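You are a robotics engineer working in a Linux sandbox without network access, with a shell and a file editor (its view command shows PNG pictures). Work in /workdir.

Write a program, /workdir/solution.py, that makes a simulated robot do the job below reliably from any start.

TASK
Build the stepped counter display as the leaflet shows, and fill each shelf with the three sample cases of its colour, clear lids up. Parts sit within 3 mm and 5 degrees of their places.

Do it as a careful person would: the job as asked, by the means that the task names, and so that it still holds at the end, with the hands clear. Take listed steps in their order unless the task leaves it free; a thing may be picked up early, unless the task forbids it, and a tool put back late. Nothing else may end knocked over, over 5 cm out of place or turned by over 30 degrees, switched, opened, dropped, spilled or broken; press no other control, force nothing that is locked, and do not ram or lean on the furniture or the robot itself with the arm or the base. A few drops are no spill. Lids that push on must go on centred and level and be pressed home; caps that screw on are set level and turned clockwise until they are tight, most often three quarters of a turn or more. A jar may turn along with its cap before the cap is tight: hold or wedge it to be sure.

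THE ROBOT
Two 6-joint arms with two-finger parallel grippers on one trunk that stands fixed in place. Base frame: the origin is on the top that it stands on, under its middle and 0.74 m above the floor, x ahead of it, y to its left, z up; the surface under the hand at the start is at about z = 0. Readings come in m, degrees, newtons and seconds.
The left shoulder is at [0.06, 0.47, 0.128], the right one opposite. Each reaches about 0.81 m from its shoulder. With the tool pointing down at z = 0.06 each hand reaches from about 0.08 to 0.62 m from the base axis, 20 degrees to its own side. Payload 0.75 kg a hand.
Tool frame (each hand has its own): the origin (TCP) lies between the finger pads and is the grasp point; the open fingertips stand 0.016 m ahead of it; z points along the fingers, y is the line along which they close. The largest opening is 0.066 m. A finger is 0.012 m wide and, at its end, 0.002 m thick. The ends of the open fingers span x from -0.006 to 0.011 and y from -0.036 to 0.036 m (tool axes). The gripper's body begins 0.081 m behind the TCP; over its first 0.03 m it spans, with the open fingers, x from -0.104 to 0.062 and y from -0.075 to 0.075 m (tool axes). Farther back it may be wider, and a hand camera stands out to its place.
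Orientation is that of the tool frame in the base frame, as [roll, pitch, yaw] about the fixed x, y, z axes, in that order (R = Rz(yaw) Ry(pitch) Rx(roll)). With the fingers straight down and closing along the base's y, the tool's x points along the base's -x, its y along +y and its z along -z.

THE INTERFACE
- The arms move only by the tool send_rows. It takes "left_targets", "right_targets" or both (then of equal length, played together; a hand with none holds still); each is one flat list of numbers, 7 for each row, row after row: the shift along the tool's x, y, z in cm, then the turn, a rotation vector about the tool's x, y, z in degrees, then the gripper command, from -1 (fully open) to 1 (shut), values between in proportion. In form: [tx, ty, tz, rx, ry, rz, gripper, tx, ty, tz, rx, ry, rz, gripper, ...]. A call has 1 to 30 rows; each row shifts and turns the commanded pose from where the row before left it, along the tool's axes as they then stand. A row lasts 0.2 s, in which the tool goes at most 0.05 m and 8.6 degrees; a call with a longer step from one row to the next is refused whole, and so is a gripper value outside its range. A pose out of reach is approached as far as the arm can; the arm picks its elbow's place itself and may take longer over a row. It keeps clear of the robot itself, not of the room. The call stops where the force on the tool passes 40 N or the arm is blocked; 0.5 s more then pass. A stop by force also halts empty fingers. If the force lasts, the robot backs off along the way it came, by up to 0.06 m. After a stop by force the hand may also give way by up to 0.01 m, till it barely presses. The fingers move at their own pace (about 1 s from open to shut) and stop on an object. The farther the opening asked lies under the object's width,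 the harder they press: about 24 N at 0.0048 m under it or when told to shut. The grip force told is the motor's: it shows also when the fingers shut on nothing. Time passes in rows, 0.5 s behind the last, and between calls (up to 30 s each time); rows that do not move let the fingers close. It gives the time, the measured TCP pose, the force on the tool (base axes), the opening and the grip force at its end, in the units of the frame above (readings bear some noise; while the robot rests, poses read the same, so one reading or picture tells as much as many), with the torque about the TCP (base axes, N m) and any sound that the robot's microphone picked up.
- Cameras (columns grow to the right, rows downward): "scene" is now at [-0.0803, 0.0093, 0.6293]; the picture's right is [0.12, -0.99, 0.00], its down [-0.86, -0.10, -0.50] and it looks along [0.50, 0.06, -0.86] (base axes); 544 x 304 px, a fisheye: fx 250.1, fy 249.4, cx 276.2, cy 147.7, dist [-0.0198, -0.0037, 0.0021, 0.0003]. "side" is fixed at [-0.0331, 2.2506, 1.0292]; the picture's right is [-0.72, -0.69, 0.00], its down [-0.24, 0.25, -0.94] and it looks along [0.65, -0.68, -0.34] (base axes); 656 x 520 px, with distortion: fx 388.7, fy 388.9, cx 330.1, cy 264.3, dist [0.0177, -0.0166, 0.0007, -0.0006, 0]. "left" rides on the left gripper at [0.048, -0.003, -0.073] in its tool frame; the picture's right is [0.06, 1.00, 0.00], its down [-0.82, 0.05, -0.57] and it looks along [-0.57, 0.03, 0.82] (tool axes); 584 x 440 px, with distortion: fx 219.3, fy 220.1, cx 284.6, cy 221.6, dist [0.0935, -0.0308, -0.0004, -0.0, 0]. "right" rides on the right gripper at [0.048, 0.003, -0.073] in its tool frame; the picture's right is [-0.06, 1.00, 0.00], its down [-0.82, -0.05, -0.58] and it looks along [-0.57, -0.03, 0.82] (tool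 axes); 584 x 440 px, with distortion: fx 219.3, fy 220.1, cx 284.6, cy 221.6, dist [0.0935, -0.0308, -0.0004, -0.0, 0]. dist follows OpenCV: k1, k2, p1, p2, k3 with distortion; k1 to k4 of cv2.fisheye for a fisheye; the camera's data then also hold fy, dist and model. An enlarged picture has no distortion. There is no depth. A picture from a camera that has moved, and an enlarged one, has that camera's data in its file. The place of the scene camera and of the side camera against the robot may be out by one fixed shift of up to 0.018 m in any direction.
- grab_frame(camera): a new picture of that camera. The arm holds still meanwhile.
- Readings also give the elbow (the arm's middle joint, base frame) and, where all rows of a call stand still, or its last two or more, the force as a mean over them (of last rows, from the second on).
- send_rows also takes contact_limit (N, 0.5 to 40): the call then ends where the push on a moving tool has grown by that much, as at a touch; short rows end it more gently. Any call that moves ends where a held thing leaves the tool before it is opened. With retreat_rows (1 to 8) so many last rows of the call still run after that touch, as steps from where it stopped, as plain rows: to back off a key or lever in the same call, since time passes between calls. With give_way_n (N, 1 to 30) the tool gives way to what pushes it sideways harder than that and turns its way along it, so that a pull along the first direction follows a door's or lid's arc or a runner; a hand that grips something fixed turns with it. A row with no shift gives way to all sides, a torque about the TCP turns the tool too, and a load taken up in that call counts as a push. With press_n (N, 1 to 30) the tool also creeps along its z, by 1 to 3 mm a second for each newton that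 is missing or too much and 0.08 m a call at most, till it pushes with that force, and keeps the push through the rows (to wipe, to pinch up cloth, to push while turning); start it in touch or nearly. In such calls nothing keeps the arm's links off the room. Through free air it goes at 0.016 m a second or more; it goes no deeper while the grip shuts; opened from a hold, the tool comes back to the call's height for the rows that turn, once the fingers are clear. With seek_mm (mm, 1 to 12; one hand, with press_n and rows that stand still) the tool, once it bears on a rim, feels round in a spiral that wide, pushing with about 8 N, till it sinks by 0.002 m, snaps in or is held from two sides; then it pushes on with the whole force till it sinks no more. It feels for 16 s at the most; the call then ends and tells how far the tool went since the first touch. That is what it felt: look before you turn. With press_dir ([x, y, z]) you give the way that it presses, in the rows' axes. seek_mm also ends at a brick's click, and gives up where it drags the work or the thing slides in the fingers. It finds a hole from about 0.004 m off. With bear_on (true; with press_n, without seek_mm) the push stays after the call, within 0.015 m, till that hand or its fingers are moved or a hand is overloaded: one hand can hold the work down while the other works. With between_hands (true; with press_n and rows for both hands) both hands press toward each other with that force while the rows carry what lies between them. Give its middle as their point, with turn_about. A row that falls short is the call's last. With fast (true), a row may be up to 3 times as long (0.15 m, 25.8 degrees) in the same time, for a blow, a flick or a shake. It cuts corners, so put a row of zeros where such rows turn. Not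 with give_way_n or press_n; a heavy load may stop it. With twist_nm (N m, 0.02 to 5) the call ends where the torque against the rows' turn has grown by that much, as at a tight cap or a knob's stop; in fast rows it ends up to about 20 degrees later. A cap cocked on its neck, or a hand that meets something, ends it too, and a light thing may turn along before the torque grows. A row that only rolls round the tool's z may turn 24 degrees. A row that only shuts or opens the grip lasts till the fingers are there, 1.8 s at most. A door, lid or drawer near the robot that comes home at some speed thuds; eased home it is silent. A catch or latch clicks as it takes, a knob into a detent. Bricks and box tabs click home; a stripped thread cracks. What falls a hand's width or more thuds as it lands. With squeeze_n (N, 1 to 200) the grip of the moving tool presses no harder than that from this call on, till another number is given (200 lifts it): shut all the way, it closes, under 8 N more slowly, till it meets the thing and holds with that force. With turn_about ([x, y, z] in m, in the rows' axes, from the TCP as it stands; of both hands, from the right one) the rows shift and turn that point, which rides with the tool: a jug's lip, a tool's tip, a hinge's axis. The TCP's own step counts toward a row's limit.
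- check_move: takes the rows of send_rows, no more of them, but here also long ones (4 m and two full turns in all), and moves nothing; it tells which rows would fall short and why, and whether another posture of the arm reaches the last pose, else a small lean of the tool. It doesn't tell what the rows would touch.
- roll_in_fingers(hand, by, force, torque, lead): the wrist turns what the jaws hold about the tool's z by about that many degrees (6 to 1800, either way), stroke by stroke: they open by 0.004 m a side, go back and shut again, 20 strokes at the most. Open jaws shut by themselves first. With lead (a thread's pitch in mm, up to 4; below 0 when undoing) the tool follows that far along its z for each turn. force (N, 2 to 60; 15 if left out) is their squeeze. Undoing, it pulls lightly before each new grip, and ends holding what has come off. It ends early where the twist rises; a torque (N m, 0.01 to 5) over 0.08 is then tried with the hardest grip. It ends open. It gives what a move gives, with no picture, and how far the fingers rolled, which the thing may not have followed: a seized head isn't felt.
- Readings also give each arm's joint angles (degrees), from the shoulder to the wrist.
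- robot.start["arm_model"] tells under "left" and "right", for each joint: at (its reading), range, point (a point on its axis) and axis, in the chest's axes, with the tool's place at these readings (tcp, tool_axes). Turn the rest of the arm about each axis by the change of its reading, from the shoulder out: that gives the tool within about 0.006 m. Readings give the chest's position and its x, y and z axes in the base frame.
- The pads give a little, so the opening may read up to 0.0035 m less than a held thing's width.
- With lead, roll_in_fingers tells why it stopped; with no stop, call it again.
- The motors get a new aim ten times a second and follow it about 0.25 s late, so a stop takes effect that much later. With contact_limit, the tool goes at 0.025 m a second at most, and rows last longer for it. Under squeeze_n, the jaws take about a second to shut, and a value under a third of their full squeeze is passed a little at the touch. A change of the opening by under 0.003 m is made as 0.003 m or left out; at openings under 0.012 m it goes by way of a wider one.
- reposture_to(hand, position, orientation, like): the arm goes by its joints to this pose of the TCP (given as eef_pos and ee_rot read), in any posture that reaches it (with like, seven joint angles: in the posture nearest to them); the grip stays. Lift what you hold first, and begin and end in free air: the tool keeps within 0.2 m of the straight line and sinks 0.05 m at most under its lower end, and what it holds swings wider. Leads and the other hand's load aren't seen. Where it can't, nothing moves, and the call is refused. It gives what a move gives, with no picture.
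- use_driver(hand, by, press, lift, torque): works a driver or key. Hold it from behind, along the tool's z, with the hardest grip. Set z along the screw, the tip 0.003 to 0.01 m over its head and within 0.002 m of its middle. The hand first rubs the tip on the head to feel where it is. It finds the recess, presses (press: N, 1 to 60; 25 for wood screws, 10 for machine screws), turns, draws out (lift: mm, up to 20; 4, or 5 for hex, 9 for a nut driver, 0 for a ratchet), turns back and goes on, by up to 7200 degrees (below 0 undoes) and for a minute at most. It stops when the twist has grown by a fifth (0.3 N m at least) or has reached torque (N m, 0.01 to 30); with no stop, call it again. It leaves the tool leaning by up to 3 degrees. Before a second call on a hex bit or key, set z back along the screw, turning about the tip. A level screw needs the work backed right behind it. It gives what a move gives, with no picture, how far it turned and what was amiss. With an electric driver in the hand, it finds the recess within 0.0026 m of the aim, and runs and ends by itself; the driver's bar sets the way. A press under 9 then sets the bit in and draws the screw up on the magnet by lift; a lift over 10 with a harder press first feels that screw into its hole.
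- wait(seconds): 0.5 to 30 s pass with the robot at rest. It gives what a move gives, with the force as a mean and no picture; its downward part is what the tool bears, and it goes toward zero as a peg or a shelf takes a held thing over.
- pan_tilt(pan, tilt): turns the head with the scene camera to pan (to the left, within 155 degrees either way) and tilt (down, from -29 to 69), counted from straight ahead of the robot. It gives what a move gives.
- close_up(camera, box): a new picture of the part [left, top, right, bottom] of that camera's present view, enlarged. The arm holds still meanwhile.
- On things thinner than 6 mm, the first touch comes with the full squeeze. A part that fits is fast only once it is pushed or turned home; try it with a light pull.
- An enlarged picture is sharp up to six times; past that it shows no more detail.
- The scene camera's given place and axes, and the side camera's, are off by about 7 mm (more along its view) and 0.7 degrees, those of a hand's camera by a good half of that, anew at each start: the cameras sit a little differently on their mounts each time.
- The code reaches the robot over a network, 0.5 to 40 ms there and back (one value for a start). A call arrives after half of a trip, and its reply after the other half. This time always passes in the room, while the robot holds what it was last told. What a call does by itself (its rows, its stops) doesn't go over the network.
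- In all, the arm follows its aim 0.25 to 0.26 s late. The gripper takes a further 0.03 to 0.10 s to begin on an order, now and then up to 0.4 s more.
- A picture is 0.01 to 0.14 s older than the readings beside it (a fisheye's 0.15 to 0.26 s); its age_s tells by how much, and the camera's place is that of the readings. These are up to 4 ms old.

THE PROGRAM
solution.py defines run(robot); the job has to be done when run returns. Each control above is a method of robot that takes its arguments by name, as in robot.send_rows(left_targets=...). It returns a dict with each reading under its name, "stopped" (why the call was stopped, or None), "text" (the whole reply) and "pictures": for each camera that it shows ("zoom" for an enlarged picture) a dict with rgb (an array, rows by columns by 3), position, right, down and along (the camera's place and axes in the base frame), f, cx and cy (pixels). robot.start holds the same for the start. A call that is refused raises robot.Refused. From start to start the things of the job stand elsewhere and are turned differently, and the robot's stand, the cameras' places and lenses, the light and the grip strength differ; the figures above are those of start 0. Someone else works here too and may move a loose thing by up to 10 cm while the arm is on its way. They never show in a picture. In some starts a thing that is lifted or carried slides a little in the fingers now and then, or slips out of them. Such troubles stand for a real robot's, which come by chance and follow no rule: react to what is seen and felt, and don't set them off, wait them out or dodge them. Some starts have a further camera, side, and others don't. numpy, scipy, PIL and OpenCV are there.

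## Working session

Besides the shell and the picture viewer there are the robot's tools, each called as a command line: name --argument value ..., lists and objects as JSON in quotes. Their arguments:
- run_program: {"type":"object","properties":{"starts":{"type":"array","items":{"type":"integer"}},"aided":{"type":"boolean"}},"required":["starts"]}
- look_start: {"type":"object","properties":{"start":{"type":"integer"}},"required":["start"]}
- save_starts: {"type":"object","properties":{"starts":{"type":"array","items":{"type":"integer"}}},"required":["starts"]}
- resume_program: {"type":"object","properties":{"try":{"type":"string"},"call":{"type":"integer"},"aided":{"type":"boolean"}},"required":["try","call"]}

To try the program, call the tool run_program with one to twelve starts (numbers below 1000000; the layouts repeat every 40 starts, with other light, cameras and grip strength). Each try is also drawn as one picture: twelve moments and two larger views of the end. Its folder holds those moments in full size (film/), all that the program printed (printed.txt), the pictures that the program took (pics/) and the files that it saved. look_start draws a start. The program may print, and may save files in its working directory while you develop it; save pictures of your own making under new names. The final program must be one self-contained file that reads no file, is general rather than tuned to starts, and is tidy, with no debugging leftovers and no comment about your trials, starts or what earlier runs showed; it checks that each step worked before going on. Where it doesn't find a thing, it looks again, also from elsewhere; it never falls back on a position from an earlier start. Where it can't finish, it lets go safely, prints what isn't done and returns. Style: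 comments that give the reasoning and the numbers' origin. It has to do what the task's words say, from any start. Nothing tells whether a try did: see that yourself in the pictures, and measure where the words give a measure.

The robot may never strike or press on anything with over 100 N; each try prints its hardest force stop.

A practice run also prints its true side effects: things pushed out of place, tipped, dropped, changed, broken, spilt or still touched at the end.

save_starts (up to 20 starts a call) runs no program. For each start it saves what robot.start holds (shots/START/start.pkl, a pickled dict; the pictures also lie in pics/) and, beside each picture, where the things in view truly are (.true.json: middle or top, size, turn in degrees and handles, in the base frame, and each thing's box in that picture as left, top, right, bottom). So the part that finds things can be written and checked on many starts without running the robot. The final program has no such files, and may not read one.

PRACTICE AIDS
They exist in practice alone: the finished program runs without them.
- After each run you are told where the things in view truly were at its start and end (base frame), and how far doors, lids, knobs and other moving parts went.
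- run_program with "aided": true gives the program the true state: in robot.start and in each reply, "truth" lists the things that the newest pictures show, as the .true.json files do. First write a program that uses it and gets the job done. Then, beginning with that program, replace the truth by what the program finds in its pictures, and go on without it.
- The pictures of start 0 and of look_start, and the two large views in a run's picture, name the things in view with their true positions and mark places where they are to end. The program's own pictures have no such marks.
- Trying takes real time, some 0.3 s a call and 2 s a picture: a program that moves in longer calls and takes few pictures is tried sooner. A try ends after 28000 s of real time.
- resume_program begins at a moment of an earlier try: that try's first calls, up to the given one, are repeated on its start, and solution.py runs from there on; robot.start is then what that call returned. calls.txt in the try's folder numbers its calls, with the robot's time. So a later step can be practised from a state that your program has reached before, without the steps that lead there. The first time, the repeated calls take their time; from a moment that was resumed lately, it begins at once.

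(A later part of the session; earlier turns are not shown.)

```bash
cd /workdir; cat src/c_vision.py
```

```text
from a_geom import *


# ------------------------------------------------------------------ fitting edge models to pictures

# Range of hue (degrees) and least saturation after white balance. Wood (27 to 39) and yellow (41 to 50) lie close,
# so shapes have to tell them apart; shadows are warm, so these two need more saturation.
HUES = {'wood': (18, 44, 0.26), 'yellow': (38, 62, 0.26), 'pink': (-48, 4, 0.16), 'teal': (148, 196, 0.16),
        'blue': (198, 238, 0.2)}
# Weights on red, green and blue that sum to zero: grey gives 0, the named colour a large value.
TINT = {'wood': np.array([1, 0, -1]), 'pink': np.array([1, -1, 0]),
        'teal': np.array([-1, 0.7, 0.3]), 'yellow': np.array([0.5, 0.5, -1]), 'blue': np.array([-1, 0, 1])}


def rounded(half_x, half_y, radius=0.0):
    """The corners of a rectangle, counter-clockwise; a rounded corner is drawn as three chords."""
    return np.array([[sx * (half_x - radius) + radius * np.cos(a), sy * (half_y - radius) + radius * np.sin(a)]
                     for k, (sx, sy) in enumerate([(1, 1), (-1, 1), (-1, -1), (1, -1)])
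                     for a in ((np.array([0, 30, 60, 90]) + 90 * k) * DEG if radius else [0])])


class Solid:
    """A convex piece: its planes, its corners, and dots along its edges for testing clearance."""

    def __init__(self, corners, clear):
        hull = ConvexHull(corners)
        self.corners, self.clear = corners, clear
        self.planes = np.unique(hull.equations.round(7), axis=0)
        self.middle = corners.mean(0)
        self.radius = norm(corners - self.middle).max()
        on = np.abs(corners @ self.planes[:, :3].T + self.planes[:, 3]) < 1e-6
        self.dots = np.concatenate([np.linspace(corners[i], corners[j], int(norm(corners[i] - corners[j]) / (6 * MM)) + 2)
                                    for i, j in combinations(range(len(corners)), 2) if (on[i] & on[j]).sum() > 1])

    def distance(self, points):
        """From each point to the surface, below 0 inside; near corners it errs on the short side."""
        return (points @ self.planes[:, :3].T + self.planes[:, 3]).max(1)


class Shape:
    """The edges that a camera can find on a thing, and the convex solids that it is made of. Given in mm.

    An edge may name the side on which the thing's colour shows stronger (a lit top face against a side
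    face or the background). That tells apart edges which run close together.
    """

    def __init__(self, turns=1):
        self.edges, self.rich_side = np.zeros((0, 2, 3)), np.zeros((0, 3))
        self.solids = []
        self.alike = [flat(0, 0, 0, 360 * k / turns) for k in range(turns)]  # the turns that change nothing

    def line(self, a, b, rich=(0, 0, 0)):
        self.edges = np.r_[self.edges, np.array([[a, b]], float) * MM]
        self.rich_side = np.r_[self.rich_side, [unit(rich)]]

    def ring(self, half_x, half_y, z, rich=None, radius=0.0, at=(0, 0)):
        """A level rectangle. rich: 'in', 'out' or 'up'."""
        points = np.insert(rounded(half_x, half_y, radius) + at, 2, z, axis=1)
        for a, b in zip(points, np.roll(points, -1, 0)):
            inward = np.cross(UP, b - a)
            self.line(a, b, {'in': inward, 'out': -inward, 'up': UP, None: 0 * UP}[rich])

    def posts(self, half_x, half_y, low, high):
        for x, y in rounded(half_x, half_y):
            self.line((x, y, low), (x, y, high))

    def box(self, xs, ys, zs):
        self.hull(list(product(xs, ys, zs)))

    def hull(self, corners, clear=False):
        self.solids.append(Solid(np.array(corners, float) * MM, clear))

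    @cached_property
    def corners(self):
        return np.concatenate([solid.corners for solid in self.solids])

    @cached_property
    def middle(self):
        return (self.corners.min(0) + self.corners.max(0)) / 2

    @cached_property
    def radius(self):
        return norm(self.corners - self.middle).max()

    @cached_property
    def painted(self):
        """Dots where the thing has its colour: throughout the solids that are not clear."""
        low, high = self.corners.min(0), self.corners.max(0)
        dots = np.stack(np.meshgrid(*np.linspace(low, high, 23)[1::2].T), -1).reshape(-1, 3)
        return dots[np.min([solid.distance(dots) for solid in self.solids if not solid.clear], 0) < 0]


class Body:
    """A thing, a hand or a camera: its pose on its parent (None: in the base frame), and its shape."""

    def __init__(self, name, shape=None, local=None, parent=None, colour=None):
        self.name, self.shape, self.parent, self.colour = name, shape, parent, colour
        self.local = np.eye(4) if local is None else local
        self.seat = None  # a part's true place on its parent, once it is fitted

    @property
    def T(self):
        return self.local if self.parent is None else self.parent.T @ self.local

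    @property
    def askew(self):
        """Whether it is a part that lies on the display but not on its seat, or is not yet known to."""
        return bool(self.colour) and self.parent is not None and bool(self.parent.colour) and self.seat is None

    def put(self, T, parent=None):
        self.parent = parent
        self.local = T if parent is None else inv(parent.T) @ T

    def rides_on(self, other):
        return self is other or (self.parent is not None and self.parent.rides_on(other))


def camera_pose(picture):
    axes = Rotation.from_matrix(np.c_[picture['right'], picture['down'], picture['along']])
    return pose(picture['position'], axes.as_matrix())


def box_around(points, lens, aspect, least):
    """The box in a camera's plain picture that takes in the points (given in the camera's frame)."""
    across = norm(points[:, :2]) + 1e-9
    angle = np.arctan2(across, points[:, 2]).clip(0, 1.1)
    radius = angle if lens.get('model') == 'fisheye' else np.tan(angle)
    radius = radius * (1 + lens['dist'][0] * radius.clip(0, 1) ** 2)
    size = np.array(lens['rgb'].shape[1::-1])
    pixels = (points[:, :2] * (radius / across * lens['f'])[:, None] + (lens['cx'], lens['cy'])).clip(0, size)
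    low, high = pixels.min(0), pixels.max(0)
    half = np.minimum(max(*((high - low) / (1, aspect)), least) * np.array([1, aspect]), size) / 2
    middle = ((low + high) / 2).clip(half, size - half)
    return np.r_[middle - half, middle + half].round().astype(int).tolist()


def white_of(pixels):
    """The light's colour from pixels that are mostly table, which is a light grey."""
    brightness = pixels.sum(-1)
    white = np.median(pixels[brightness >= np.percentile(brightness, 60)], 0)
    return white / 150


class View:
    """A picture without distortion, and the camera that took it (x right, y down, z along)."""

    def __init__(self, picture, camera, white=(1, 1, 1)):
        self.camera = camera
        self.rgb = (picture['rgb'] / np.asarray(white)).astype(np.float32)
        self.f, self.centre = picture['f'], np.array([picture['cx'], picture['cy']])
        self.size = np.array(self.rgb.shape[1::-1])
        # In the logarithm a shadow changes no edge's contrast; the 20 keeps the grain of dark places down.
        self.log = np.log(self.rgb + 20)
        self.blurred = {}

    def project(self, points):
        local = carry(inv(self.camera.T), points)
        return local[..., :2] / np.maximum(local[..., 2:], 1e-4) * self.f + self.centre

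    def rays(self, pixels):
        xy = (np.asarray(pixels, float) - self.centre) / self.f
        return np.concatenate([xy, np.ones_like(xy[..., :1])], -1) @ self.camera.T[:3, :3].T

    def sample(self, image, pixels):
        pixels = pixels.astype(np.float32)
        return cv2.remap(image, pixels[..., 0], pixels[..., 1], cv2.INTER_LINEAR, borderMode=cv2.BORDER_REPLICATE)

    def on_level(self, pixel, z):
        """The point at height z that a pixel shows."""
        eye, ray = self.camera.T[:3, 3], self.rays(pixel)
        return eye + ray * (z - eye[2]) / np.minimum(ray[..., 2:], -1e-3)

    def shows(self, points):
        pixels = self.project(points)
        return ((pixels > 0) & (pixels < self.size)).all()

    @cached_property
    def hsv(self):
        return cv2.split(cv2.cvtColor(cv2.GaussianBlur(self.rgb, (0, 0), 1.0), cv2.COLOR_RGB2HSV))

    def coloured(self, colour):
        """The pixels of that colour."""
        hue, saturation, value = self.hsv
        low, high, least = HUES[colour]
        return ((hue - low) % 360 < high - low) & (saturation * value > least * value + 2) & (value > 20)

    def covered(self, bodies, grow=0):
        """The pixels that the bodies cover."""
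        mask = np.zeros(self.rgb.shape[:2], np.uint8)
        for body in bodies:
            for solid in body.shape.solids:
                corners = carry(body.T, solid.corners)
                if carry(inv(self.camera.T), corners)[:, 2].min() > 0.005:
                    cv2.fillConvexPoly(mask, cv2.convexHull(self.project(corners).round().astype(np.int32)), 1)
        return cv2.dilate(mask, np.ones((2 * grow + 1, 2 * grow + 1))) > 0

    @cached_property
    def edge_maps(self):
        """For 12 directions, at half size: how clearly (0 to 1) an edge of that direction passes near each pixel."""
        soft = cv2.GaussianBlur(self.log, (0, 0), 1.3)
        gx, gy = cv2.Sobel(soft, -1, 1, 0) / 8, cv2.Sobel(soft, -1, 0, 1) / 8
        a, b = (cv2.GaussianBlur(m.sum(2), (0, 0), 1.2) for m in (gx * gx - gy * gy, 2 * gx * gy))
        size, angle = np.hypot(a, b) ** 0.5, np.arctan2(b, a)
        size /= size + 0.02 + cv2.GaussianBlur(size, (0, 0), 6)
        return [cv2.GaussianBlur(np.float32(size * np.exp(8 * (np.cos(angle - k * np.pi / 6) - 1))), (0, 0), 1.5)[::2, ::2]
                for k in range(12)]

    def blurred_maps(self, blur):
        """The edge maps blurred by so many of their pixels, inside a rim of zeros."""
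        if blur not in self.blurred:
            self.blurred[blur] = np.array([np.pad(cv2.GaussianBlur(m, (0, 0), blur + 0.1) * (1 + blur / 2), 1)
                                           for m in self.edge_maps])
        return self.blurred[blur]


def hidden(points, eye, bodies):
    """Which of the points one of the bodies hides from the eye."""
    blocked = np.zeros(len(points), bool)
    reach = norm(points - eye)
    rays = (points - eye) / reach[:, None]
    for body in bodies:
        T = body.T
        solids = [solid for solid in body.shape.solids if not solid.clear]
        middles = carry(T, [solid.middle for solid in solids]) - eye
        along = (rays @ middles.T).clip(0, reach[:, None])
        aside = (middles ** 2).sum(1) - 2 * along * (rays @ middles.T) + along ** 2
        for solid, near in zip(solids, (aside < np.array([solid.radius for solid in solids]) ** 2).T):
            near &= ~blocked
            if near.any():
                normals = solid.planes[:, :3] @ T[:3, :3].T
                # The solids count as 0.15 mm smaller, so that none hides its own edges.
                outside = (points[near] - T[:3, 3]) @ normals.T + solid.planes[:, 3] + 0.15 * MM
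                rate = (eye - points[near]) @ normals.T
                cross = -outside / np.where(np.abs(rate) < 1e-9, 1e-9, rate)
                enter = np.where(rate <= -1e-9, cross, 0).max(1).clip(0)
                blocked[near] = enter < np.where(rate > -1e-9, cross, 1).min(1)
    return blocked


def clearance(movers, obstacles, enough):
    """The least distance between two sets of bodies, below 0 where they overlap; at most enough."""
    def placed(bodies):
        solids = [(body.T, solid) for body in bodies for solid in body.shape.solids]
        return solids, np.reshape([carry(T, s.middle) for T, s in solids], (-1, 3)), np.array([s.radius for _, s in solids])

    (ours, here, size), (theirs, there, bulk) = placed(movers), placed(obstacles)
    apart = norm(here[:, None] - there) - size[:, None] - bulk
    for i, j in np.argwhere(apart < enough):
        (A, a), (B, b) = ours[i], theirs[j]
        across = inv(B) @ A
        if (carry(across, a.corners) @ b.planes[:, :3].T + b.planes[:, 3]).min(0).max() < enough:
            enough = min(enough, b.distance(carry(across, a.dots)).min(), a.distance(carry(inv(across), b.dots)).min())
    return enough


class Pieces:
    """The short pieces of one body's edges that a view should show."""
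    LENGTH = 16  # pixels

    def __init__(self, view, body, blockers, border=4):
        self.view, self.body = view, body
        eye = view.camera.T
        ends = carry(body.T, body.shape.edges)
        along = np.linspace(0, 1, 9)[:, None]
        probes = ends[:, None, 0] * (1 - along) + ends[:, None, 1] * along
        depth = carry(inv(eye), probes)[..., 2].clip(0.04).min(1)
        count = np.ceil(norm(ends[:, 1] - ends[:, 0]) * view.f / depth / self.LENGTH).astype(int).clip(1, 60)
        self.edge = np.repeat(np.arange(len(count)), count)
        self.share = 1 / count[self.edge]
        self.part = (np.arange(len(self.edge)) - (np.cumsum(count) - count)[self.edge] + 0.5) * self.share
        self.place(body.shape.edges)
        points, reach = carry(body.T, self.points), self.half @ body.T[:3, :3].T
        pixels = view.project(points)
        keep = (carry(inv(eye), points)[:, 2] > 0.02) & (pixels > border).all(1) & (pixels < view.size - border).all(1)
        keep &= norm(view.project(points + reach) - pixels) > 1.5
        ends = np.concatenate([(points + side * reach)[keep] for side in (-0.7, 0.7)])
        keep[keep] = ~hidden(ends, eye[:3, 3], blockers).reshape(2, -1).any(0)
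        self.edge, self.part, self.share = self.edge[keep], self.part[keep], self.share[keep]
        self.place(body.shape.edges)

    def place(self, edges):
        a, b = edges[self.edge, 0], edges[self.edge, 1]
        self.points, self.half = a + (b - a) * self.part[:, None], (b - a) * self.share[:, None] / 2

    def pixels(self):
        return self.view.project(carry(self.body.T, self.points))

    def aim(self):
        self.origin = self.pixels()
        self.reach = self.view.project(carry(self.body.T, self.points + self.half)) - self.origin
        self.normal = unit(self.reach)[:, ::-1] * [1, -1]
        self.kind = np.round(np.arctan2(*self.normal.T[::-1]) / DEG / 15).astype(int) % 12  # which edge map it is on
        self.length = np.minimum(2 * norm(self.reach) / self.LENGTH, 1)

    def scan(self, width):
        """Finds the steps of colour across each piece, to a fraction of a pixel."""
        self.aim()
        across = np.arange(-width - 4, width + 5)
        line = self.origin[:, None] + self.normal[:, None] * across[:, None]
        profile = np.mean([self.view.sample(self.view.log, line + t * self.reach[:, None])
                           for t in np.linspace(-0.8, 0.8, 9)], 0)
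        step = norm(gaussian_filter1d(profile, 1.0, axis=1, order=1))
        before, here, after = step[:, 2:-4], step[:, 3:-3], step[:, 4:-2]
        self.offsets = across[3:-3] + 0.5 * (before - after) / np.minimum(before - 2 * here + after, -1e-9)
        # A crisp edge stands out from its flanks; the soft edge of a shadow does not.
        crisp = here - 0.5 * np.minimum(step[:, :-6], step[:, 6:])
        peak = (here >= before) & (here > after)
        self.clarity = np.where(peak, crisp ** 2 / (crisp ** 2 + 0.014 ** 2), 0)
        self.offsets = np.where(peak, self.offsets, 1e3)
        if self.body.colour:
            rich = self.body.shape.rich_side[self.edge] * MM
            side = ((self.view.project(carry(self.body.T, self.points + rich)) - self.origin) * self.normal).sum(1)
            rise = gaussian_filter1d(np.exp(profile) @ TINT[self.body.colour], 1.0, axis=1, order=1)[:, 3:-3]
            self.clarity[rise * side[:, None] < -1e-3] *= 0.15

    def match(self, tolerance):
        """For each piece the way to the likeliest step, and how much that counts."""
        miss = self.offsets - ((self.pixels() - self.origin) * self.normal).sum(1)[:, None]
        merit = self.clarity * np.exp(-0.5 * (miss / tolerance) ** 2)
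        best = (np.arange(len(miss)), merit.argmax(1))
        return np.where(merit[best] > 1e-4, miss[best], 0), merit[best] * self.length

    def motions(self, free):
        """The pieces in the camera's frame, and how they move there with each free pose: pieces x 3 x (6 a pose)."""
        eye = self.view.camera.T
        points = carry(self.body.T, self.points)
        motions = np.zeros((len(points), 3, 6 * len(free)))
        for k, node in enumerate(free):
            sign = self.body.rides_on(node) - self.view.camera.rides_on(node)
            if sign:
                shift = sign * eye[:3, :3].T @ node.T[:3, :3]
                motions[..., 6 * k:6 * k + 3] = shift
                motions[..., 6 * k + 3:6 * k + 6] = np.cross(carry(inv(node.T), points)[:, None], shift)
        return carry(inv(eye), points), motions

    def slopes(self, free):
        """How the pieces move in the picture with each free pose."""
        points, motions = self.motions(free)
        x, y, z = points.T
        return np.stack([np.c_[1 / z, 0 * z, -x / z ** 2], np.c_[0 * z, 1 / z, -y / z ** 2]], 1) * self.view.f @ motions

    def scorer(self, free, thinning):
        """A function that tells, for many steps of the free poses at once, about how many pieces would lie on an edge."""
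        self.aim()
        view = self.view
        points, motions, kinds, lengths = (column[::thinning] for column in (*self.motions(free), self.kind, self.length))

        def score(steps, blur):
            maps = view.blurred_maps(blur)
            x, y, z = np.moveaxis(np.float32(points[..., None]) + np.float32(motions) @ np.float32(steps.T), 1, 0)
            scale = np.float32(view.f / 2) / np.maximum(z, 0.01)
            u, v = ((a * scale + np.float32(centre / 2 + 1.5)).astype(np.int32).clip(0, size - 1)
                    for a, centre, size in zip((x, y), view.centre, maps.shape[:0:-1]))
            return 3 * thinning * lengths @ maps[kinds[:, None], v, u]  # the maps are about a third on an edge
        return score


class Fit:
    """Moves the free bodies till the edges of the given ones lie on the edges in the views.

    sights: (view, bodies) pairs. free: {body: spread of its pose as it is believed now}; a spread is six standard
    deviations or a root of their covariance.
    """
    NOISE = 1.0  # pixels; more than the grain gives, as the errors along an edge are not independent

    def __init__(self, sights, free, blockers):
        self.sights, self.free, self.blockers = sights, list(free), blockers
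        self.believed = self.state()
        self.weight = np.linalg.inv(block_diag(*(s @ s.T if s.ndim > 1 else np.diag(s ** 2) for s in free.values())))
        self.pieces = []

    def state(self):
        return [node.local for node in self.free]

    def restore(self, state):
        for node, local in zip(self.free, state):
            node.local = local

    def drift(self):
        return np.concatenate([to_step(inv(a) @ b) for a, b in zip(self.believed, self.state())])

    def cut(self, sights, border=4):
        pieces = [Pieces(view, body, self.blockers, border) for view, bodies in sights for body in bodies
                  if len(body.shape.edges)]
        return [p for p in pieces if len(p.points)]

    def solve(self, rows, misses, weights):
        normal = self.weight.copy()
        pull = -self.weight @ self.drift()
        for row, miss, weight in zip(rows, misses, weights):
            normal += (row.T * weight) @ row
            pull += (row.T * weight) @ miss
        steps = np.linalg.solve(normal, pull).reshape(-1, 6)
        self.restore([local @ from_step(step) for local, step in zip(self.state(), steps)])

    def refine(self, stages=((8, 3.5), (5, 1.8), (3, 1.0)), sights=None):
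        for width, tolerance in stages:
            self.pieces = self.cut(sights or self.sights)
            for p in self.pieces:
                p.scan(width)
            rows = [np.einsum('ni,nij->nj', p.normal, p.slopes(self.free)) for p in self.pieces]
            for _ in range(5):
                found = [p.match(tolerance) for p in self.pieces]
                self.solve(rows, [m for m, _ in found], [w / (self.NOISE * tolerance) ** 2 for _, w in found])
        return self

    def tally(self, *bodies):
        """How much edge (in pieces) was found where it should be, and how much should be there, of these bodies or all."""
        pieces = [p for p in self.pieces if not bodies or p.body in bodies]
        return sum(p.match(1.0)[1].sum() for p in pieces), sum(p.length.sum() for p in pieces)

    def quality(self, *bodies):
        found, expected = self.tally(*bodies)
        return found / (expected + 3)

    def merit(self, factor=1):
        """Edge that shows counts for the present poses; edge that does not, and the way from the belief, against."""
        found, expected = self.tally()
        return factor * (found - 0.2 * expected) - 0.5 * self.drift() @ self.weight @ self.drift()

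    def search(self, view, bodies, radius, starts=None, paint=None, judge=lambda: 1, keep=5):
        """For a first guess that is up to radius pixels off: from each start, slides the edges over the
        picture; then refines the best few matches and keeps the one that shows the most edge.

        paint: how well each pixel suits the last of the bodies. judge: a factor on a refined match's merit.
        """
        r = int(radius) // 2
        maps = [np.pad(m, 2 * r + 2) for m in view.edge_maps]
        if paint is not None:
            paint = np.pad(paint[::2, ::2].astype(np.float32), 2 * r + 2)

        def window(image, pixel):
            u, v = (np.round(pixel.clip(-2 * r, view.size + 2 * r) / 2).astype(int) + r + 2).tolist()
            return image[v:v + 2 * r + 1, u:u + 2 * r + 1]

        guesses = []
        for start in starts or [self.state()]:
            self.restore(start)
            pieces = self.cut([(view, bodies)], border=-r)
            if not pieces:
                continue
            for p in pieces:
                p.aim()
            pixels, kinds, lengths = (np.concatenate([getattr(p, a) for p in pieces]) for a in ('origin', 'kind', 'length'))
            score = sum((window(maps[kind], pixel) - 0.04) * length for pixel, kind, length in zip(pixels, kinds, lengths))
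            if paint is not None:
                dots = view.project(carry(bodies[-1].T, bodies[-1].shape.painted))
                score *= 0.1 + np.mean([window(paint, dot) for dot in dots[::len(dots) // 30 + 1]], 0)
            peaks = np.argwhere(score == cv2.dilate(score, np.ones((5, 5))))
            for v, u in peaks[np.argsort(-score[tuple(peaks.T)])[:keep]]:
                guesses.append((score[v, u], start, pieces, pixels + 2 * np.array([u - r, v - r])))
        results, tried = [(-np.inf, self.believed, self.believed)], []
        for _, start, pieces, target in sorted(guesses, key=lambda guess: -guess[0])[:5 * keep]:
            self.believed = start
            self.restore(start)
            for _ in range(3):
                rows = np.concatenate([p.slopes(self.free) for p in pieces]).reshape(2 * len(target), -1)
                miss = target - np.concatenate([p.pixels() for p in pieces])
                self.solve([rows], [miss.ravel()], [np.full(miss.size, 2.0 / len(target))])
            outline = np.concatenate([view.project(carry(body.T, body.shape.corners)) for body in bodies])
            if any(np.median(norm(outline - other)) < 4 for other in tried):
                continue
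            tried.append(outline)
            self.refine(((12, 5.0), (8, 3.0), (4, 1.3)), [(view, bodies)])
            results.append((self.merit(judge()), start, self.state()))
            if len(tried) == keep:
                break
        _, self.believed, best = max(results, key=lambda result: result[0])
        self.restore(best)
        return self

    def hunt(self, keep=8):
        """For a first guess as rough as its spread: scores many random poses on the edge maps, lets the
        best climb by ever smaller random steps, refines the few highest and keeps the one with the most edge."""
        pieces = self.cut(self.sights, border=-10)
        self.results = []
        if not pieces:
            return self
        thinning = sum(len(p.points) for p in pieces) // 400 + 1
        scorers = [p.scorer(self.free, thinning) for p in pieces]
        slopes = np.concatenate([p.slopes(self.free) for p in pieces])
        stiffness = np.einsum('nij,nik->jk', slopes, slopes) / len(slopes)
        random, count = np.random.default_rng(0), len(self.weight)
        steps = np.zeros((1, count))
        # Pixels that a step moves the edges by, blur of the maps, tries from each pose, poses kept.
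        for stride, blur, tries, kept in ((999, 3, 16000, 150), (5, 2, 40, 100), (3, 1, 40, 60), (2, 0, 40, 40), (1, 0, 40, 40)):
            scatter = np.linalg.inv(self.weight + stiffness / stride ** 2)
            moves = np.r_[random.multivariate_normal(np.zeros(count), scatter, tries - 1), np.zeros((1, count))]
            tried = (steps[:, None] + moves).reshape(-1, count)
            scores = sum(score(tried, blur) for score in scorers) - 0.3 * (tried @ self.weight * tried).sum(1)
            best = scores.reshape(-1, tries).argmax(1) + tries * np.arange(len(steps)) if len(steps) > 1 else np.arange(tries)
            steps = tried[best[np.argsort(-scores[best])[:kept]]]
        start, chosen, results = self.state(), [], []
        for step in [np.zeros(count), *steps]:
            if len(chosen) < keep and all((step - other) @ stiffness @ (step - other) > 6 for other in chosen):
                chosen.append(step)
                self.restore([local @ from_step(s) for local, s in zip(start, step.reshape(-1, 6))])
                results.append((self.refine(((6, 2.5), (4, 1.3))).merit(), self.state()))
        self.results = [round(float(results[0][0])), round(float(max(r[0] for r in results)))]
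        self.restore(max(results, key=lambda result: result[0])[1])
        return self
```

```bash
cd /workdir; cat src/d_shapes.py src/e_arm.py
```

```text
from c_vision import *


# ------------------------------------------------------------------ the things (mm, measured in enlarged pictures)

CHEEK_Y = 88  # grooves and slots lie this far from the middle
BOARD, RIDGE = 9, 21  # heights of the plinth's board and of the ridges that hold the grooves
STEPS = {'pink': (60, 24), 'teal': (8, 46), 'yellow': (-44, 68)}  # the leaflet's order; tab's x and tread's height
POCKETS, POCKET_FLOOR, SHELF_TOP = (54, -54, 0), 4, 9.9  # the middle one is filled last
FORK_X, FORK_FLOOR, TONGUE = -77, 82, 10
TRAY_FLOOR = 4
WORN = 0.35  # the wooden parts' edges are rounded, so they show this much lower


def plinth_shape():
    """x runs along the grooves."""
    s = Shape(turns=2)
    s.ring(96, 103, 0)
    s.ring(96, 103, BOARD - 2 * WORN, 'in')
    s.posts(96, 103, 0, BOARD)
    s.box((-96, 96), (-103, 103), (0, BOARD - 2 * WORN))
    for y in (-CHEEK_Y, CHEEK_Y):
        s.ring(92.7, 9.4, BOARD, 'out', 6.5, (0, y))
        s.ring(92.7, 9.3, RIDGE - WORN, 'in', 6.5, (0, y))
        s.ring(88.4, 4.9, RIDGE - WORN, None, 0, (0, y))
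        s.ring(86.4, 3.25, 18.4, 'out', 0, (0, y))
        for k in (-1, 1):
            wall = [(3.25, BOARD), (3.25, 18.4), (4.9, RIDGE - WORN), (9.3, RIDGE - WORN), (9.3, BOARD)]
            s.hull([(x, y + k * w, z) for x in (-88, 88) for w, z in wall])
            s.hull([(k * x, y + m * w, z) for m in (-1, 1) for x, w in ((88.4, 8.8), (92.7, 3.9)) for z in (BOARD, RIDGE - WORN)])
    return s


def cheek_shape():
    """x points to the low end."""
    s = Shape()
    outline = [(-86, 0), (86, 0)]
    for x, tread in STEPS.values():
        tread -= WORN
        tab = [(x + 8.8, tread), (x + 8.8, tread + 7), (x + 7.1, tread + 10),
               (x - 7.1, tread + 10), (x - 8.8, tread + 7), (x - 8.8, tread)]
        outline += [(x + 26, tread), *tab, (x - 26, tread)]
        s.box((-86, x + 26), (-3, 3), (0, tread))
        s.hull([(a, y, z) for a, z in tab for y in (-3, 3)])
    s.box((-86, -70), (-3, 3), (0, FORK_FLOOR))
    for k, end in ((1, -70), (-1, -86)):
        prong = [(end, 102 - WORN), (FORK_X + k * 3.65, 102 - WORN), (FORK_X + k * 2.55, 99), (FORK_X + k * 2.55, FORK_FLOOR)]
        outline += prong[::k]
        s.hull([(x, y, z) for x, z in prong + [(end, FORK_FLOOR)] for y in (-3, 3)])
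    for (x, z), (x2, z2) in zip(outline, outline[1:] + outline[:1]):
        s.line((x, -3, z), (x, 3, z))
        for y in (-3, 3):
            s.line((x, y, z), (x2, y, z2), (0, -y * (z == z2 > 0), 0))
    return s


def shelf_shape():
    """y runs along the shelf."""
    s = Shape(turns=2)
    s.ring(24, 100, 0, 'up')
    s.ring(24, 100, SHELF_TOP, 'in')
    s.posts(24, 100, 0, SHELF_TOP)
    s.box((-24, 24), (-100, 100), (0, POCKET_FLOOR))
    for y in POCKETS:
        s.ring(18.2, 18.2, SHELF_TOP, 'out', 0, (0, y))
        s.ring(18.2, 18.2, POCKET_FLOOR, None, 0, (0, y))
    for k in (-1, 1):
        s.ring(9.5, 3.55, SHELF_TOP, 'out', 0, (0, k * (CHEEK_Y + 0.1)))
        s.box((k * 18.2, k * 24), (-100, 100), (0, SHELF_TOP))
        s.box((-24, 24), (k * 18.2, k * 35.8), (0, SHELF_TOP))
        s.box((-24, 24), (k * 72.2, k * 100), (0, SHELF_TOP))
    return s


def case_shape():
    """A coloured base under a clear lid, each 9 high and bevelled at its outer face."""
    s = Shape(turns=4)
    for half, z, rich in ((17.5, 2.2, 'up'), (17.5, 9, 'in'), (16.4, 9, 'out'), (17.5, 16, None), (15.5, 18, None)):
        s.ring(half, half, z, rich, half - 12.65)
    corners = [(a * x, b * y) for a in (-1, 1) for b in (-1, 1) for x, y in ((17.5, 14.5), (14.5, 17.5))]
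    s.hull([(x, y, z) for x, y in corners for z in (0, 9)])
    s.hull([(x, y, z) for x, y in corners for z in (9, 18)], clear=True)
    return s


def header_shape():
    """y runs along the sign, which is printed on both faces. Its tongue goes between the cheeks."""
    s = Shape(turns=2)
    tongue = [(-84.2, TONGUE), (-84.2, 3), (-82.5, 0), (82.5, 0), (84.2, 3), (84.2, TONGUE)]
    top = list(rounded(100, 37.5, 7.4)[:8] + (0, 37.5))
    rim, panel = np.array(top + [(-100, TONGUE)] + tongue + [(100, TONGUE)]), rounded(90, 24.3) + (0, 46.3)
    for x, outline in product((-2, 2), (rim, panel)):
        for a, b in zip(outline, np.roll(outline, -1, 0)):
            s.line((x, *a), (x, *b), np.cross((1, 0, 0), (0, *(b - a))) * (outline is panel))
    s.hull([(x, y, z) for y, z in rim[[0, 3, 4, 7, 8, -1]] for x in (-2, 2)])
    s.hull([(x, y, z) for y, z in tongue for x in (-2, 2)])
    s.painted = np.array(list(product((0,), range(-84, 85, 8), range(36, 65, 4)))) * MM
    return s


def tray_shape(half_y):
    s = Shape(turns=2)
    s.ring(140, half_y, 0, None, 12)
    s.ring(138.5, half_y - 1.5, 10, None, 10.5)
    s.box((-140, 140), (-half_y, half_y), (0, TRAY_FLOOR))
    for k in (-1, 1):
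        s.box((k * 136, k * 140), (-half_y, half_y), (0, 10))
        s.box((-140, 140), (k * (half_y - 4), k * half_y), (0, 10))
    return s


def easel_shape():
    """The leaflet's stand: a board that leans back from its foot line, on a plate, with two props."""
    s = Shape()
    s.line((-152, -210, 263), (-152, 210, 263))
    s.line((0, -210, 3), (0, 210, 3))
    s.line((-192.5, -210, 2), (-192.5, 210, 2))
    for k in (-1, 1):
        s.line((0, k * 210, 3), (-152, k * 210, 263))
        s.line((0, k * 210, 2), (-192.5, k * 210, 2))
        s.line((-180, k * 127.3, 2), (-120, k * 127.3, 205))
    s.hull([(x - d, y, z) for x, z in ((0, 3), (-152, 263)) for y in (-210, 210) for d in (0, 2)])
    return s


def holder_shape(half_x, half_y, height):
    """The slotted block on a tray in which a cheek or the header stands at first."""
    s = Shape()
    s.ring(half_x, half_y, 0, None, 5)
    s.ring(half_x, half_y, height, None, 5)
    s.box((-half_x, half_x), (-half_y, half_y), (0, height))
    return s


def finger_shape(side):
    """One finger in the tool frame with the grip shut: a wedge that widens from its tip to its carriage.

    Its edges are the three that outline it in the hand's camera, fitted to that camera's pictures.
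    """
    s = Shape()
    near, far = (9.55, side * 0.25, 16), (-0.55, side * 0.25, 16)
    s.line(near, far)
    s.line(far, (-12.2, side * 3.2, -19))
    s.line((10.15, side * 2.2, 13), (16.6, side * 15.95, -19))
    s.hull([(x, side * y, 16 - back) for back in (0, 60, 73) for x in (-0.8 - 0.33 * back, 9.5 + 0.28 * back)
            for y in (0.08 * back, min(1 + 0.44 * back, 27.5))])
    s.box((-19, 24), (side * 2, side * 27.5), (-78, -57))
    return s


def hand_shape():
    """Slide rail, camera, camera bracket and motor housing in the tool frame."""
    s = Shape()
    s.box((-20, 25), (-75, 75), (-103, -78))
    s.box((36, 62), (-24, 24), (-92, -74))
    s.box((-104, 60), (-25, 25), (-140, -98))
    s.box((-30, 30), (-30, 30), (-215, -98))
    return s


def upper_arm_shape():
    s = Shape()
    s.box((-24, 24), (-50, 50), (-30, 315))
    s.box((-24, 85), (-42, 42), (275, 325))
    return s


def forearm_shape():
    s = Shape()
    s.box((-24, 24), (-46, 46), (-25, 200))
    s.box((-24, 24), (-32, 32), (200, 325))
    return s


def block_shape(xs, ys, zs):
    s = Shape()
    s.box(xs, ys, zs)
    return s
from b_chain import *
from d_shapes import *


# ------------------------------------------------------------------ an arm

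OPEN = 66  # mm


class Trouble(Exception):
    """A step did not go as planned; the caller looks again and tries anew."""


class Lost(Trouble):
    def __init__(self, thing):
        super().__init__(f'the {thing.name} is not where it was')
        self.thing = thing


class BadHold(Trouble):
    """The held part has to be set down and taken anew."""


class Figure:
    """The solids of an arm, for telling what it hides and what it would touch."""

    def __init__(self, chain, parent=None):
        self.chain = chain
        self.hand = Body('hand', hand_shape(), parent=parent)
        self.fingers = [Body('finger', finger_shape(side), parent=self.hand) for side in (-1, 1)]
        self.links = [Body('upper arm', upper_arm_shape()), Body('forearm', forearm_shape())]
        self.gripper = [self.hand] + self.fingers
        self.bodies = self.gripper + self.links

    def follow(self, opening):
        """Sets fingers and links to go with the hand's pose."""
        for finger, side in zip(self.fingers, (-1, 1)):
            finger.local = pose((0, side * opening / 2 * MM, 0))
        for link, T in zip(self.links, self.chain.links(self.chain.joints(self.hand.T))):
            link.local = T


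class Bias:
    """By how much a hand's true pose is off from its reading: a shift and a turn about the TCP, in base axes.

    A few fixed causes explain it to about 1 mm and 0.3 degrees, and each look with the hand's camera tells of
    them: where the shoulder is as the scene camera has it, where the hand's camera is, and the joints' zeros.
    """
    SHOULDER = np.diag([10, 10, 5]) * MM
    SCATTER = spread(1.5, 0.4)

    def __init__(self, chain):
        self.chain, self.looks = chain, []
        self.causes, self.normal = np.zeros(14), np.eye(14)
        self.rest = 0  # what the last look found beyond these causes; it holds only near there

    def slopes(self, read):
        """The bias that each cause gives when it is of the usual size."""
        upper, fore, wrist, _ = self.chain.links(self.chain.joints(read))
        shifts = [*self.SHOULDER, *(2 * MM * read[:3, :3].T)]
        turns = [((1, 0, 0), upper, 0.5), ((0, 1, 0), upper, 0.5), (UP, upper, 1.5), (upper[:3, 1], upper, 0.8),
                 (fore[:3, 1], fore, 0.8), (fore[:3, 2], wrist, 3), (wrist[:3, 1], wrist, 1.8), (wrist[:3, 2], wrist, 3)]
        return np.transpose([np.r_[shift, 0, 0, 0] for shift in shifts] + [
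            np.r_[np.cross(axis, (read - link)[:3, 3]), axis] * degrees * DEG for axis, link, degrees in turns])

    def true(self, read):
        bias = from_step(self.slopes(read) @ self.causes + self.rest)
        return pose(read[:3, 3] + bias[:3, 3], bias[:3, :3] @ read[:3, :3])

    def read(self, true):
        read = true
        for _ in range(3):
            read = read @ inv(self.true(read)) @ true
        return read

    def learn(self, read, true):
        """Takes in a look. One that does not agree with the others gets little weight."""
        bias = to_step(pose((true - read)[:3, 3], true[:3, :3] @ read[:3, :3].T))
        self.looks.append(np.c_[self.slopes(read), bias] / self.SCATTER[:, None])
        looks, trust = np.array(self.looks), np.ones(len(self.looks))
        for _ in range(4):
            sums = np.einsum('n,nij,nik->jk', trust, looks, looks)
            self.normal = np.eye(14) + sums[:-1, :-1]
            self.causes = np.linalg.solve(self.normal, sums[:-1, -1])
            trust = 1 / (1 + (norm(looks @ np.r_[self.causes, -1]) / 3) ** 4)
        self.rest = bias - self.slopes(read) @ self.causes

    def doubt(self, read):
        """The spread of the hand's pose, in its own axes, before it has looked from there."""
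        slopes = np.kron(np.eye(2), read[:3, :3].T) @ self.slopes(read)
        return np.linalg.cholesky(slopes @ np.linalg.solve(self.normal, slopes.T) + np.diag(spread(3, 1) ** 2))


class Arm:
    """Moves a hand to true poses.

    Three poses differ: the command, the reading (which trails the command, as the joints are soft) and
    the true pose (which is off from the reading by a bias that the hand's camera measures).
    """

    def __init__(self, robot, name):
        self.robot, self.name = robot, name
        self.side = 1 if name == 'left' else -1
        self.motors, self.chain = Chain(self.side), Chain(self.side)  # for commands and readings; for true poses
        self.bias = Bias(self.motors)
        self.reading = Body('reading')
        self.figure, self.ghost = Figure(self.chain, self.reading), Figure(self.chain)
        self.hand = self.figure.hand
        self.parking = pose((0.33, 0.5 if name == 'left' else -0.42, 0.27), DOWN)  # beside the work, short of the wall
        self.parked = Figure(self.chain, Body('parking', local=self.parking))
        self.parked.follow(OPEN)
        self.pads = Body('pads', local=pose(TIP), parent=self.hand)  # a held thing rides on these
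        self.held, self.origin, self.asked = None, None, OPEN  # origin: where the held thing was taken, and off what
        self.note(robot.start)
        self.command = self.reading.T
        self.lens = robot.start['pictures'][name]
        self.lens_pose = inv(self.reading.T) @ camera_pose(self.lens)
        self.mount = Body('camera mount', local=pose(self.lens_pose[:3, 3]), parent=self.hand)
        self.white = None

    def note(self, reply):
        turn = Rotation.from_euler('xyz', reply[self.name + '_ee_rot'], degrees=True).as_matrix()
        self.reading.local = pose(reply[self.name + '_eef_pos'], turn)
        self.hand.put(self.bias.true(self.reading.T), self.reading)
        self.opening = reply[self.name + '_gripper_width'] / MM
        self.figure.follow(self.opening)

    @property
    def at_work(self):
        return gap(self.hand.T, self.parking)[0] > 40

    def remember_bias(self):
        self.bias.learn(self.reading.T, self.hand.T)
        self.chain.shoulder = self.motors.shoulder + Bias.SHOULDER @ self.bias.causes[:3]

    def joints_for(self, T):
        """What the joints read when the hand is truly at T."""
        return self.motors.joints(self.bias.read(T))

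    def slack(self, T):
        return self.motors.slack(self.motors.joints(T @ inv(self.bias.true(T)) @ T))

    def lag(self, q, way=0):
        """By how much the joints stand past their aim: gravity pulls them on, friction holds them back on their way."""
        elbow_out = norm((self.motors.links(q)[1][:3, 3] - self.motors.shoulder)[:2])
        sag = np.array([0, 0.62 + 3.1 * elbow_out, 0.4, 0, 0.2, 0])
        friction = np.array([0.15, 0.45 + 1.6 * elbow_out, 0.4, 0.2, 0.2, 0.1])
        return sag - friction * np.tanh(np.asarray(way) / 0.3)

    def follow(self, poses, lead=0, step_mm=25):
        """Takes the hand through these true poses without feedback. lead: degrees to add against a load."""
        q, stops = self.motors.joints(self.reading.T), []
        for T in poses:
            onward = self.joints_for(T)
            if np.abs(onward - q).max() > 0.1:
                stops += [stop - self.lag(stop, onward - q) + lead for stop in (q, onward)]
            q = onward
        self.swing(stops or [q - self.lag(q)], step_mm)

    def rise(self, by):
        """Lifts the hand by so many mm, at first straight up."""
        T = self.hand.T
        self.follow([shifted(T, UP * 0.4 * by * MM), self.chain.raised(T, T[2, 3] + by * MM)], step_mm=7)

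    def descend(self, T):
        """From well above T, first comes over it and then goes straight down."""
        if self.hand.T[2, 3] - T[2, 3] > 0.015:
            self.follow([self.chain.raised(T, self.hand.T[2, 3] - 0.003), T], step_mm=10)

    def relax(self):
        """Takes away any push, so that the hand does not spring aside when it lets go."""
        self.follow([])

    def reposture(self, T):
        """Moves by the joints, after which the command is known exactly."""
        angles = Rotation.from_matrix(T[:3, :3]).as_euler('xyz', degrees=True)
        self.note(self.robot.reposture_to(hand=self.name, position=T[:3, 3].tolist(), orientation=angles.tolist()))
        self.command = T

    def play(self, poses, step_mm=45, step_degrees=8):
        """Commands these poses, one a row; a longer step than given is split."""
        grip = float(np.clip(1 - 2 * self.asked / OPEN, -1, 1))
        rows = []
        for T in poses:
            way, start = to_step(inv(self.command) @ T), self.command
            count = int(max(np.divide(gap(start, T), (step_mm, step_degrees)))) + 1
            for k in range(count):
                onward = start @ from_step(way * (k + 1) / count)
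                step, self.command = to_step(inv(self.command) @ onward), onward
                rows.append([*(step[:3] * 100), *(step[3:] / DEG), grip])
        for first in range(0, len(rows), 30):
            reply = self.robot.send_rows(**{self.name + '_targets': np.ravel(rows[first:first + 30]).tolist()})
            self.note(reply)
            # A row that falls short ends the call, too.
            why = reply['stopped'] or ('out of reach' in reply['text'] and 'a pose is out of reach')
            if why:
                self.reposture(self.reading.T)
                raise Trouble(f'the {self.name} arm stopped: {why}')

    def line(self, T, step_mm=10):
        """Moves the command straight to T."""
        self.play([T], step_mm, 4)

    def push(self, by, step_mm=10):
        """Shifts the command by so many mm."""
        self.line(shifted(self.command, np.array(by) * MM), step_mm)

    def swing(self, stops, step_mm=25):
        """Moves the command by the joints through these postures."""
        poses, q = [], self.motors.joints(self.command)
        for stop in np.clip(stops, *Chain.RANGE):
            poses += [self.motors.tool(between) for between in self.motors.between(q, stop, step_mm, 6)]
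            q = stop
        self.play(poses)

    def grip(self, opening):
        self.asked = opening
        self.play([self.command])

    def feels(self, width):
        """Whether the shut fingers hold something that wide; their pads give by a millimetre or more."""
        return max(width - 4.5, width / 3) < self.opening < width + 2.5

    def correct(self, body, goal, near_degrees):
        """One correction of the command toward the goal for a body that rides on the hand.

        Turns shake the joints, so there is none while the angle is good enough.
        """
        at = body.T[:3, 3]
        by = 0.75 * (goal[:3, 3] - at)
        askew = gap(body.T, goal)[1] > near_degrees
        turn = Rotation.from_matrix(goal[:3, :3] @ body.T[:3, :3].T) ** (0.85 * askew)
        lever = self.hand.T[:3, 3] - at
        self.line(pose(self.command[:3, 3] + by + turn.apply(lever) - lever, turn.as_matrix() @ self.command[:3, :3]))

    def steer(self, goal, near_mm=1.0, near_degrees=1.0, tries=8, body=None, upright=0.5):
        """Corrects till the hand, or a body on it, is at the goal, and tells whether it got there.

        A miss in height counts less (upright), as the shoulder's friction is the greatest.
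        """
        body = body or self.hand
        for _ in range(tries):
            log('  steer', show(inv(goal) @ body.T))
            if norm((goal[:3, 3] - body.T[:3, 3]) * (1, 1, upright)) < near_mm * MM and gap(body.T, goal)[1] < near_degrees:
                return True
            self.correct(body, goal, near_degrees)
        return False

    def room(self, T, opening, obstacles, enough, load=None):
        """The clearance (mm) of the arm with its hand at T. load: a held shape and its pose in the hand."""
        self.ghost.hand.local = T
        self.ghost.follow(opening)
        carried = [Body('load', *load, parent=self.ghost.hand)] if load else []
        return clearance(self.ghost.bodies + carried, obstacles, enough * MM) / MM
```

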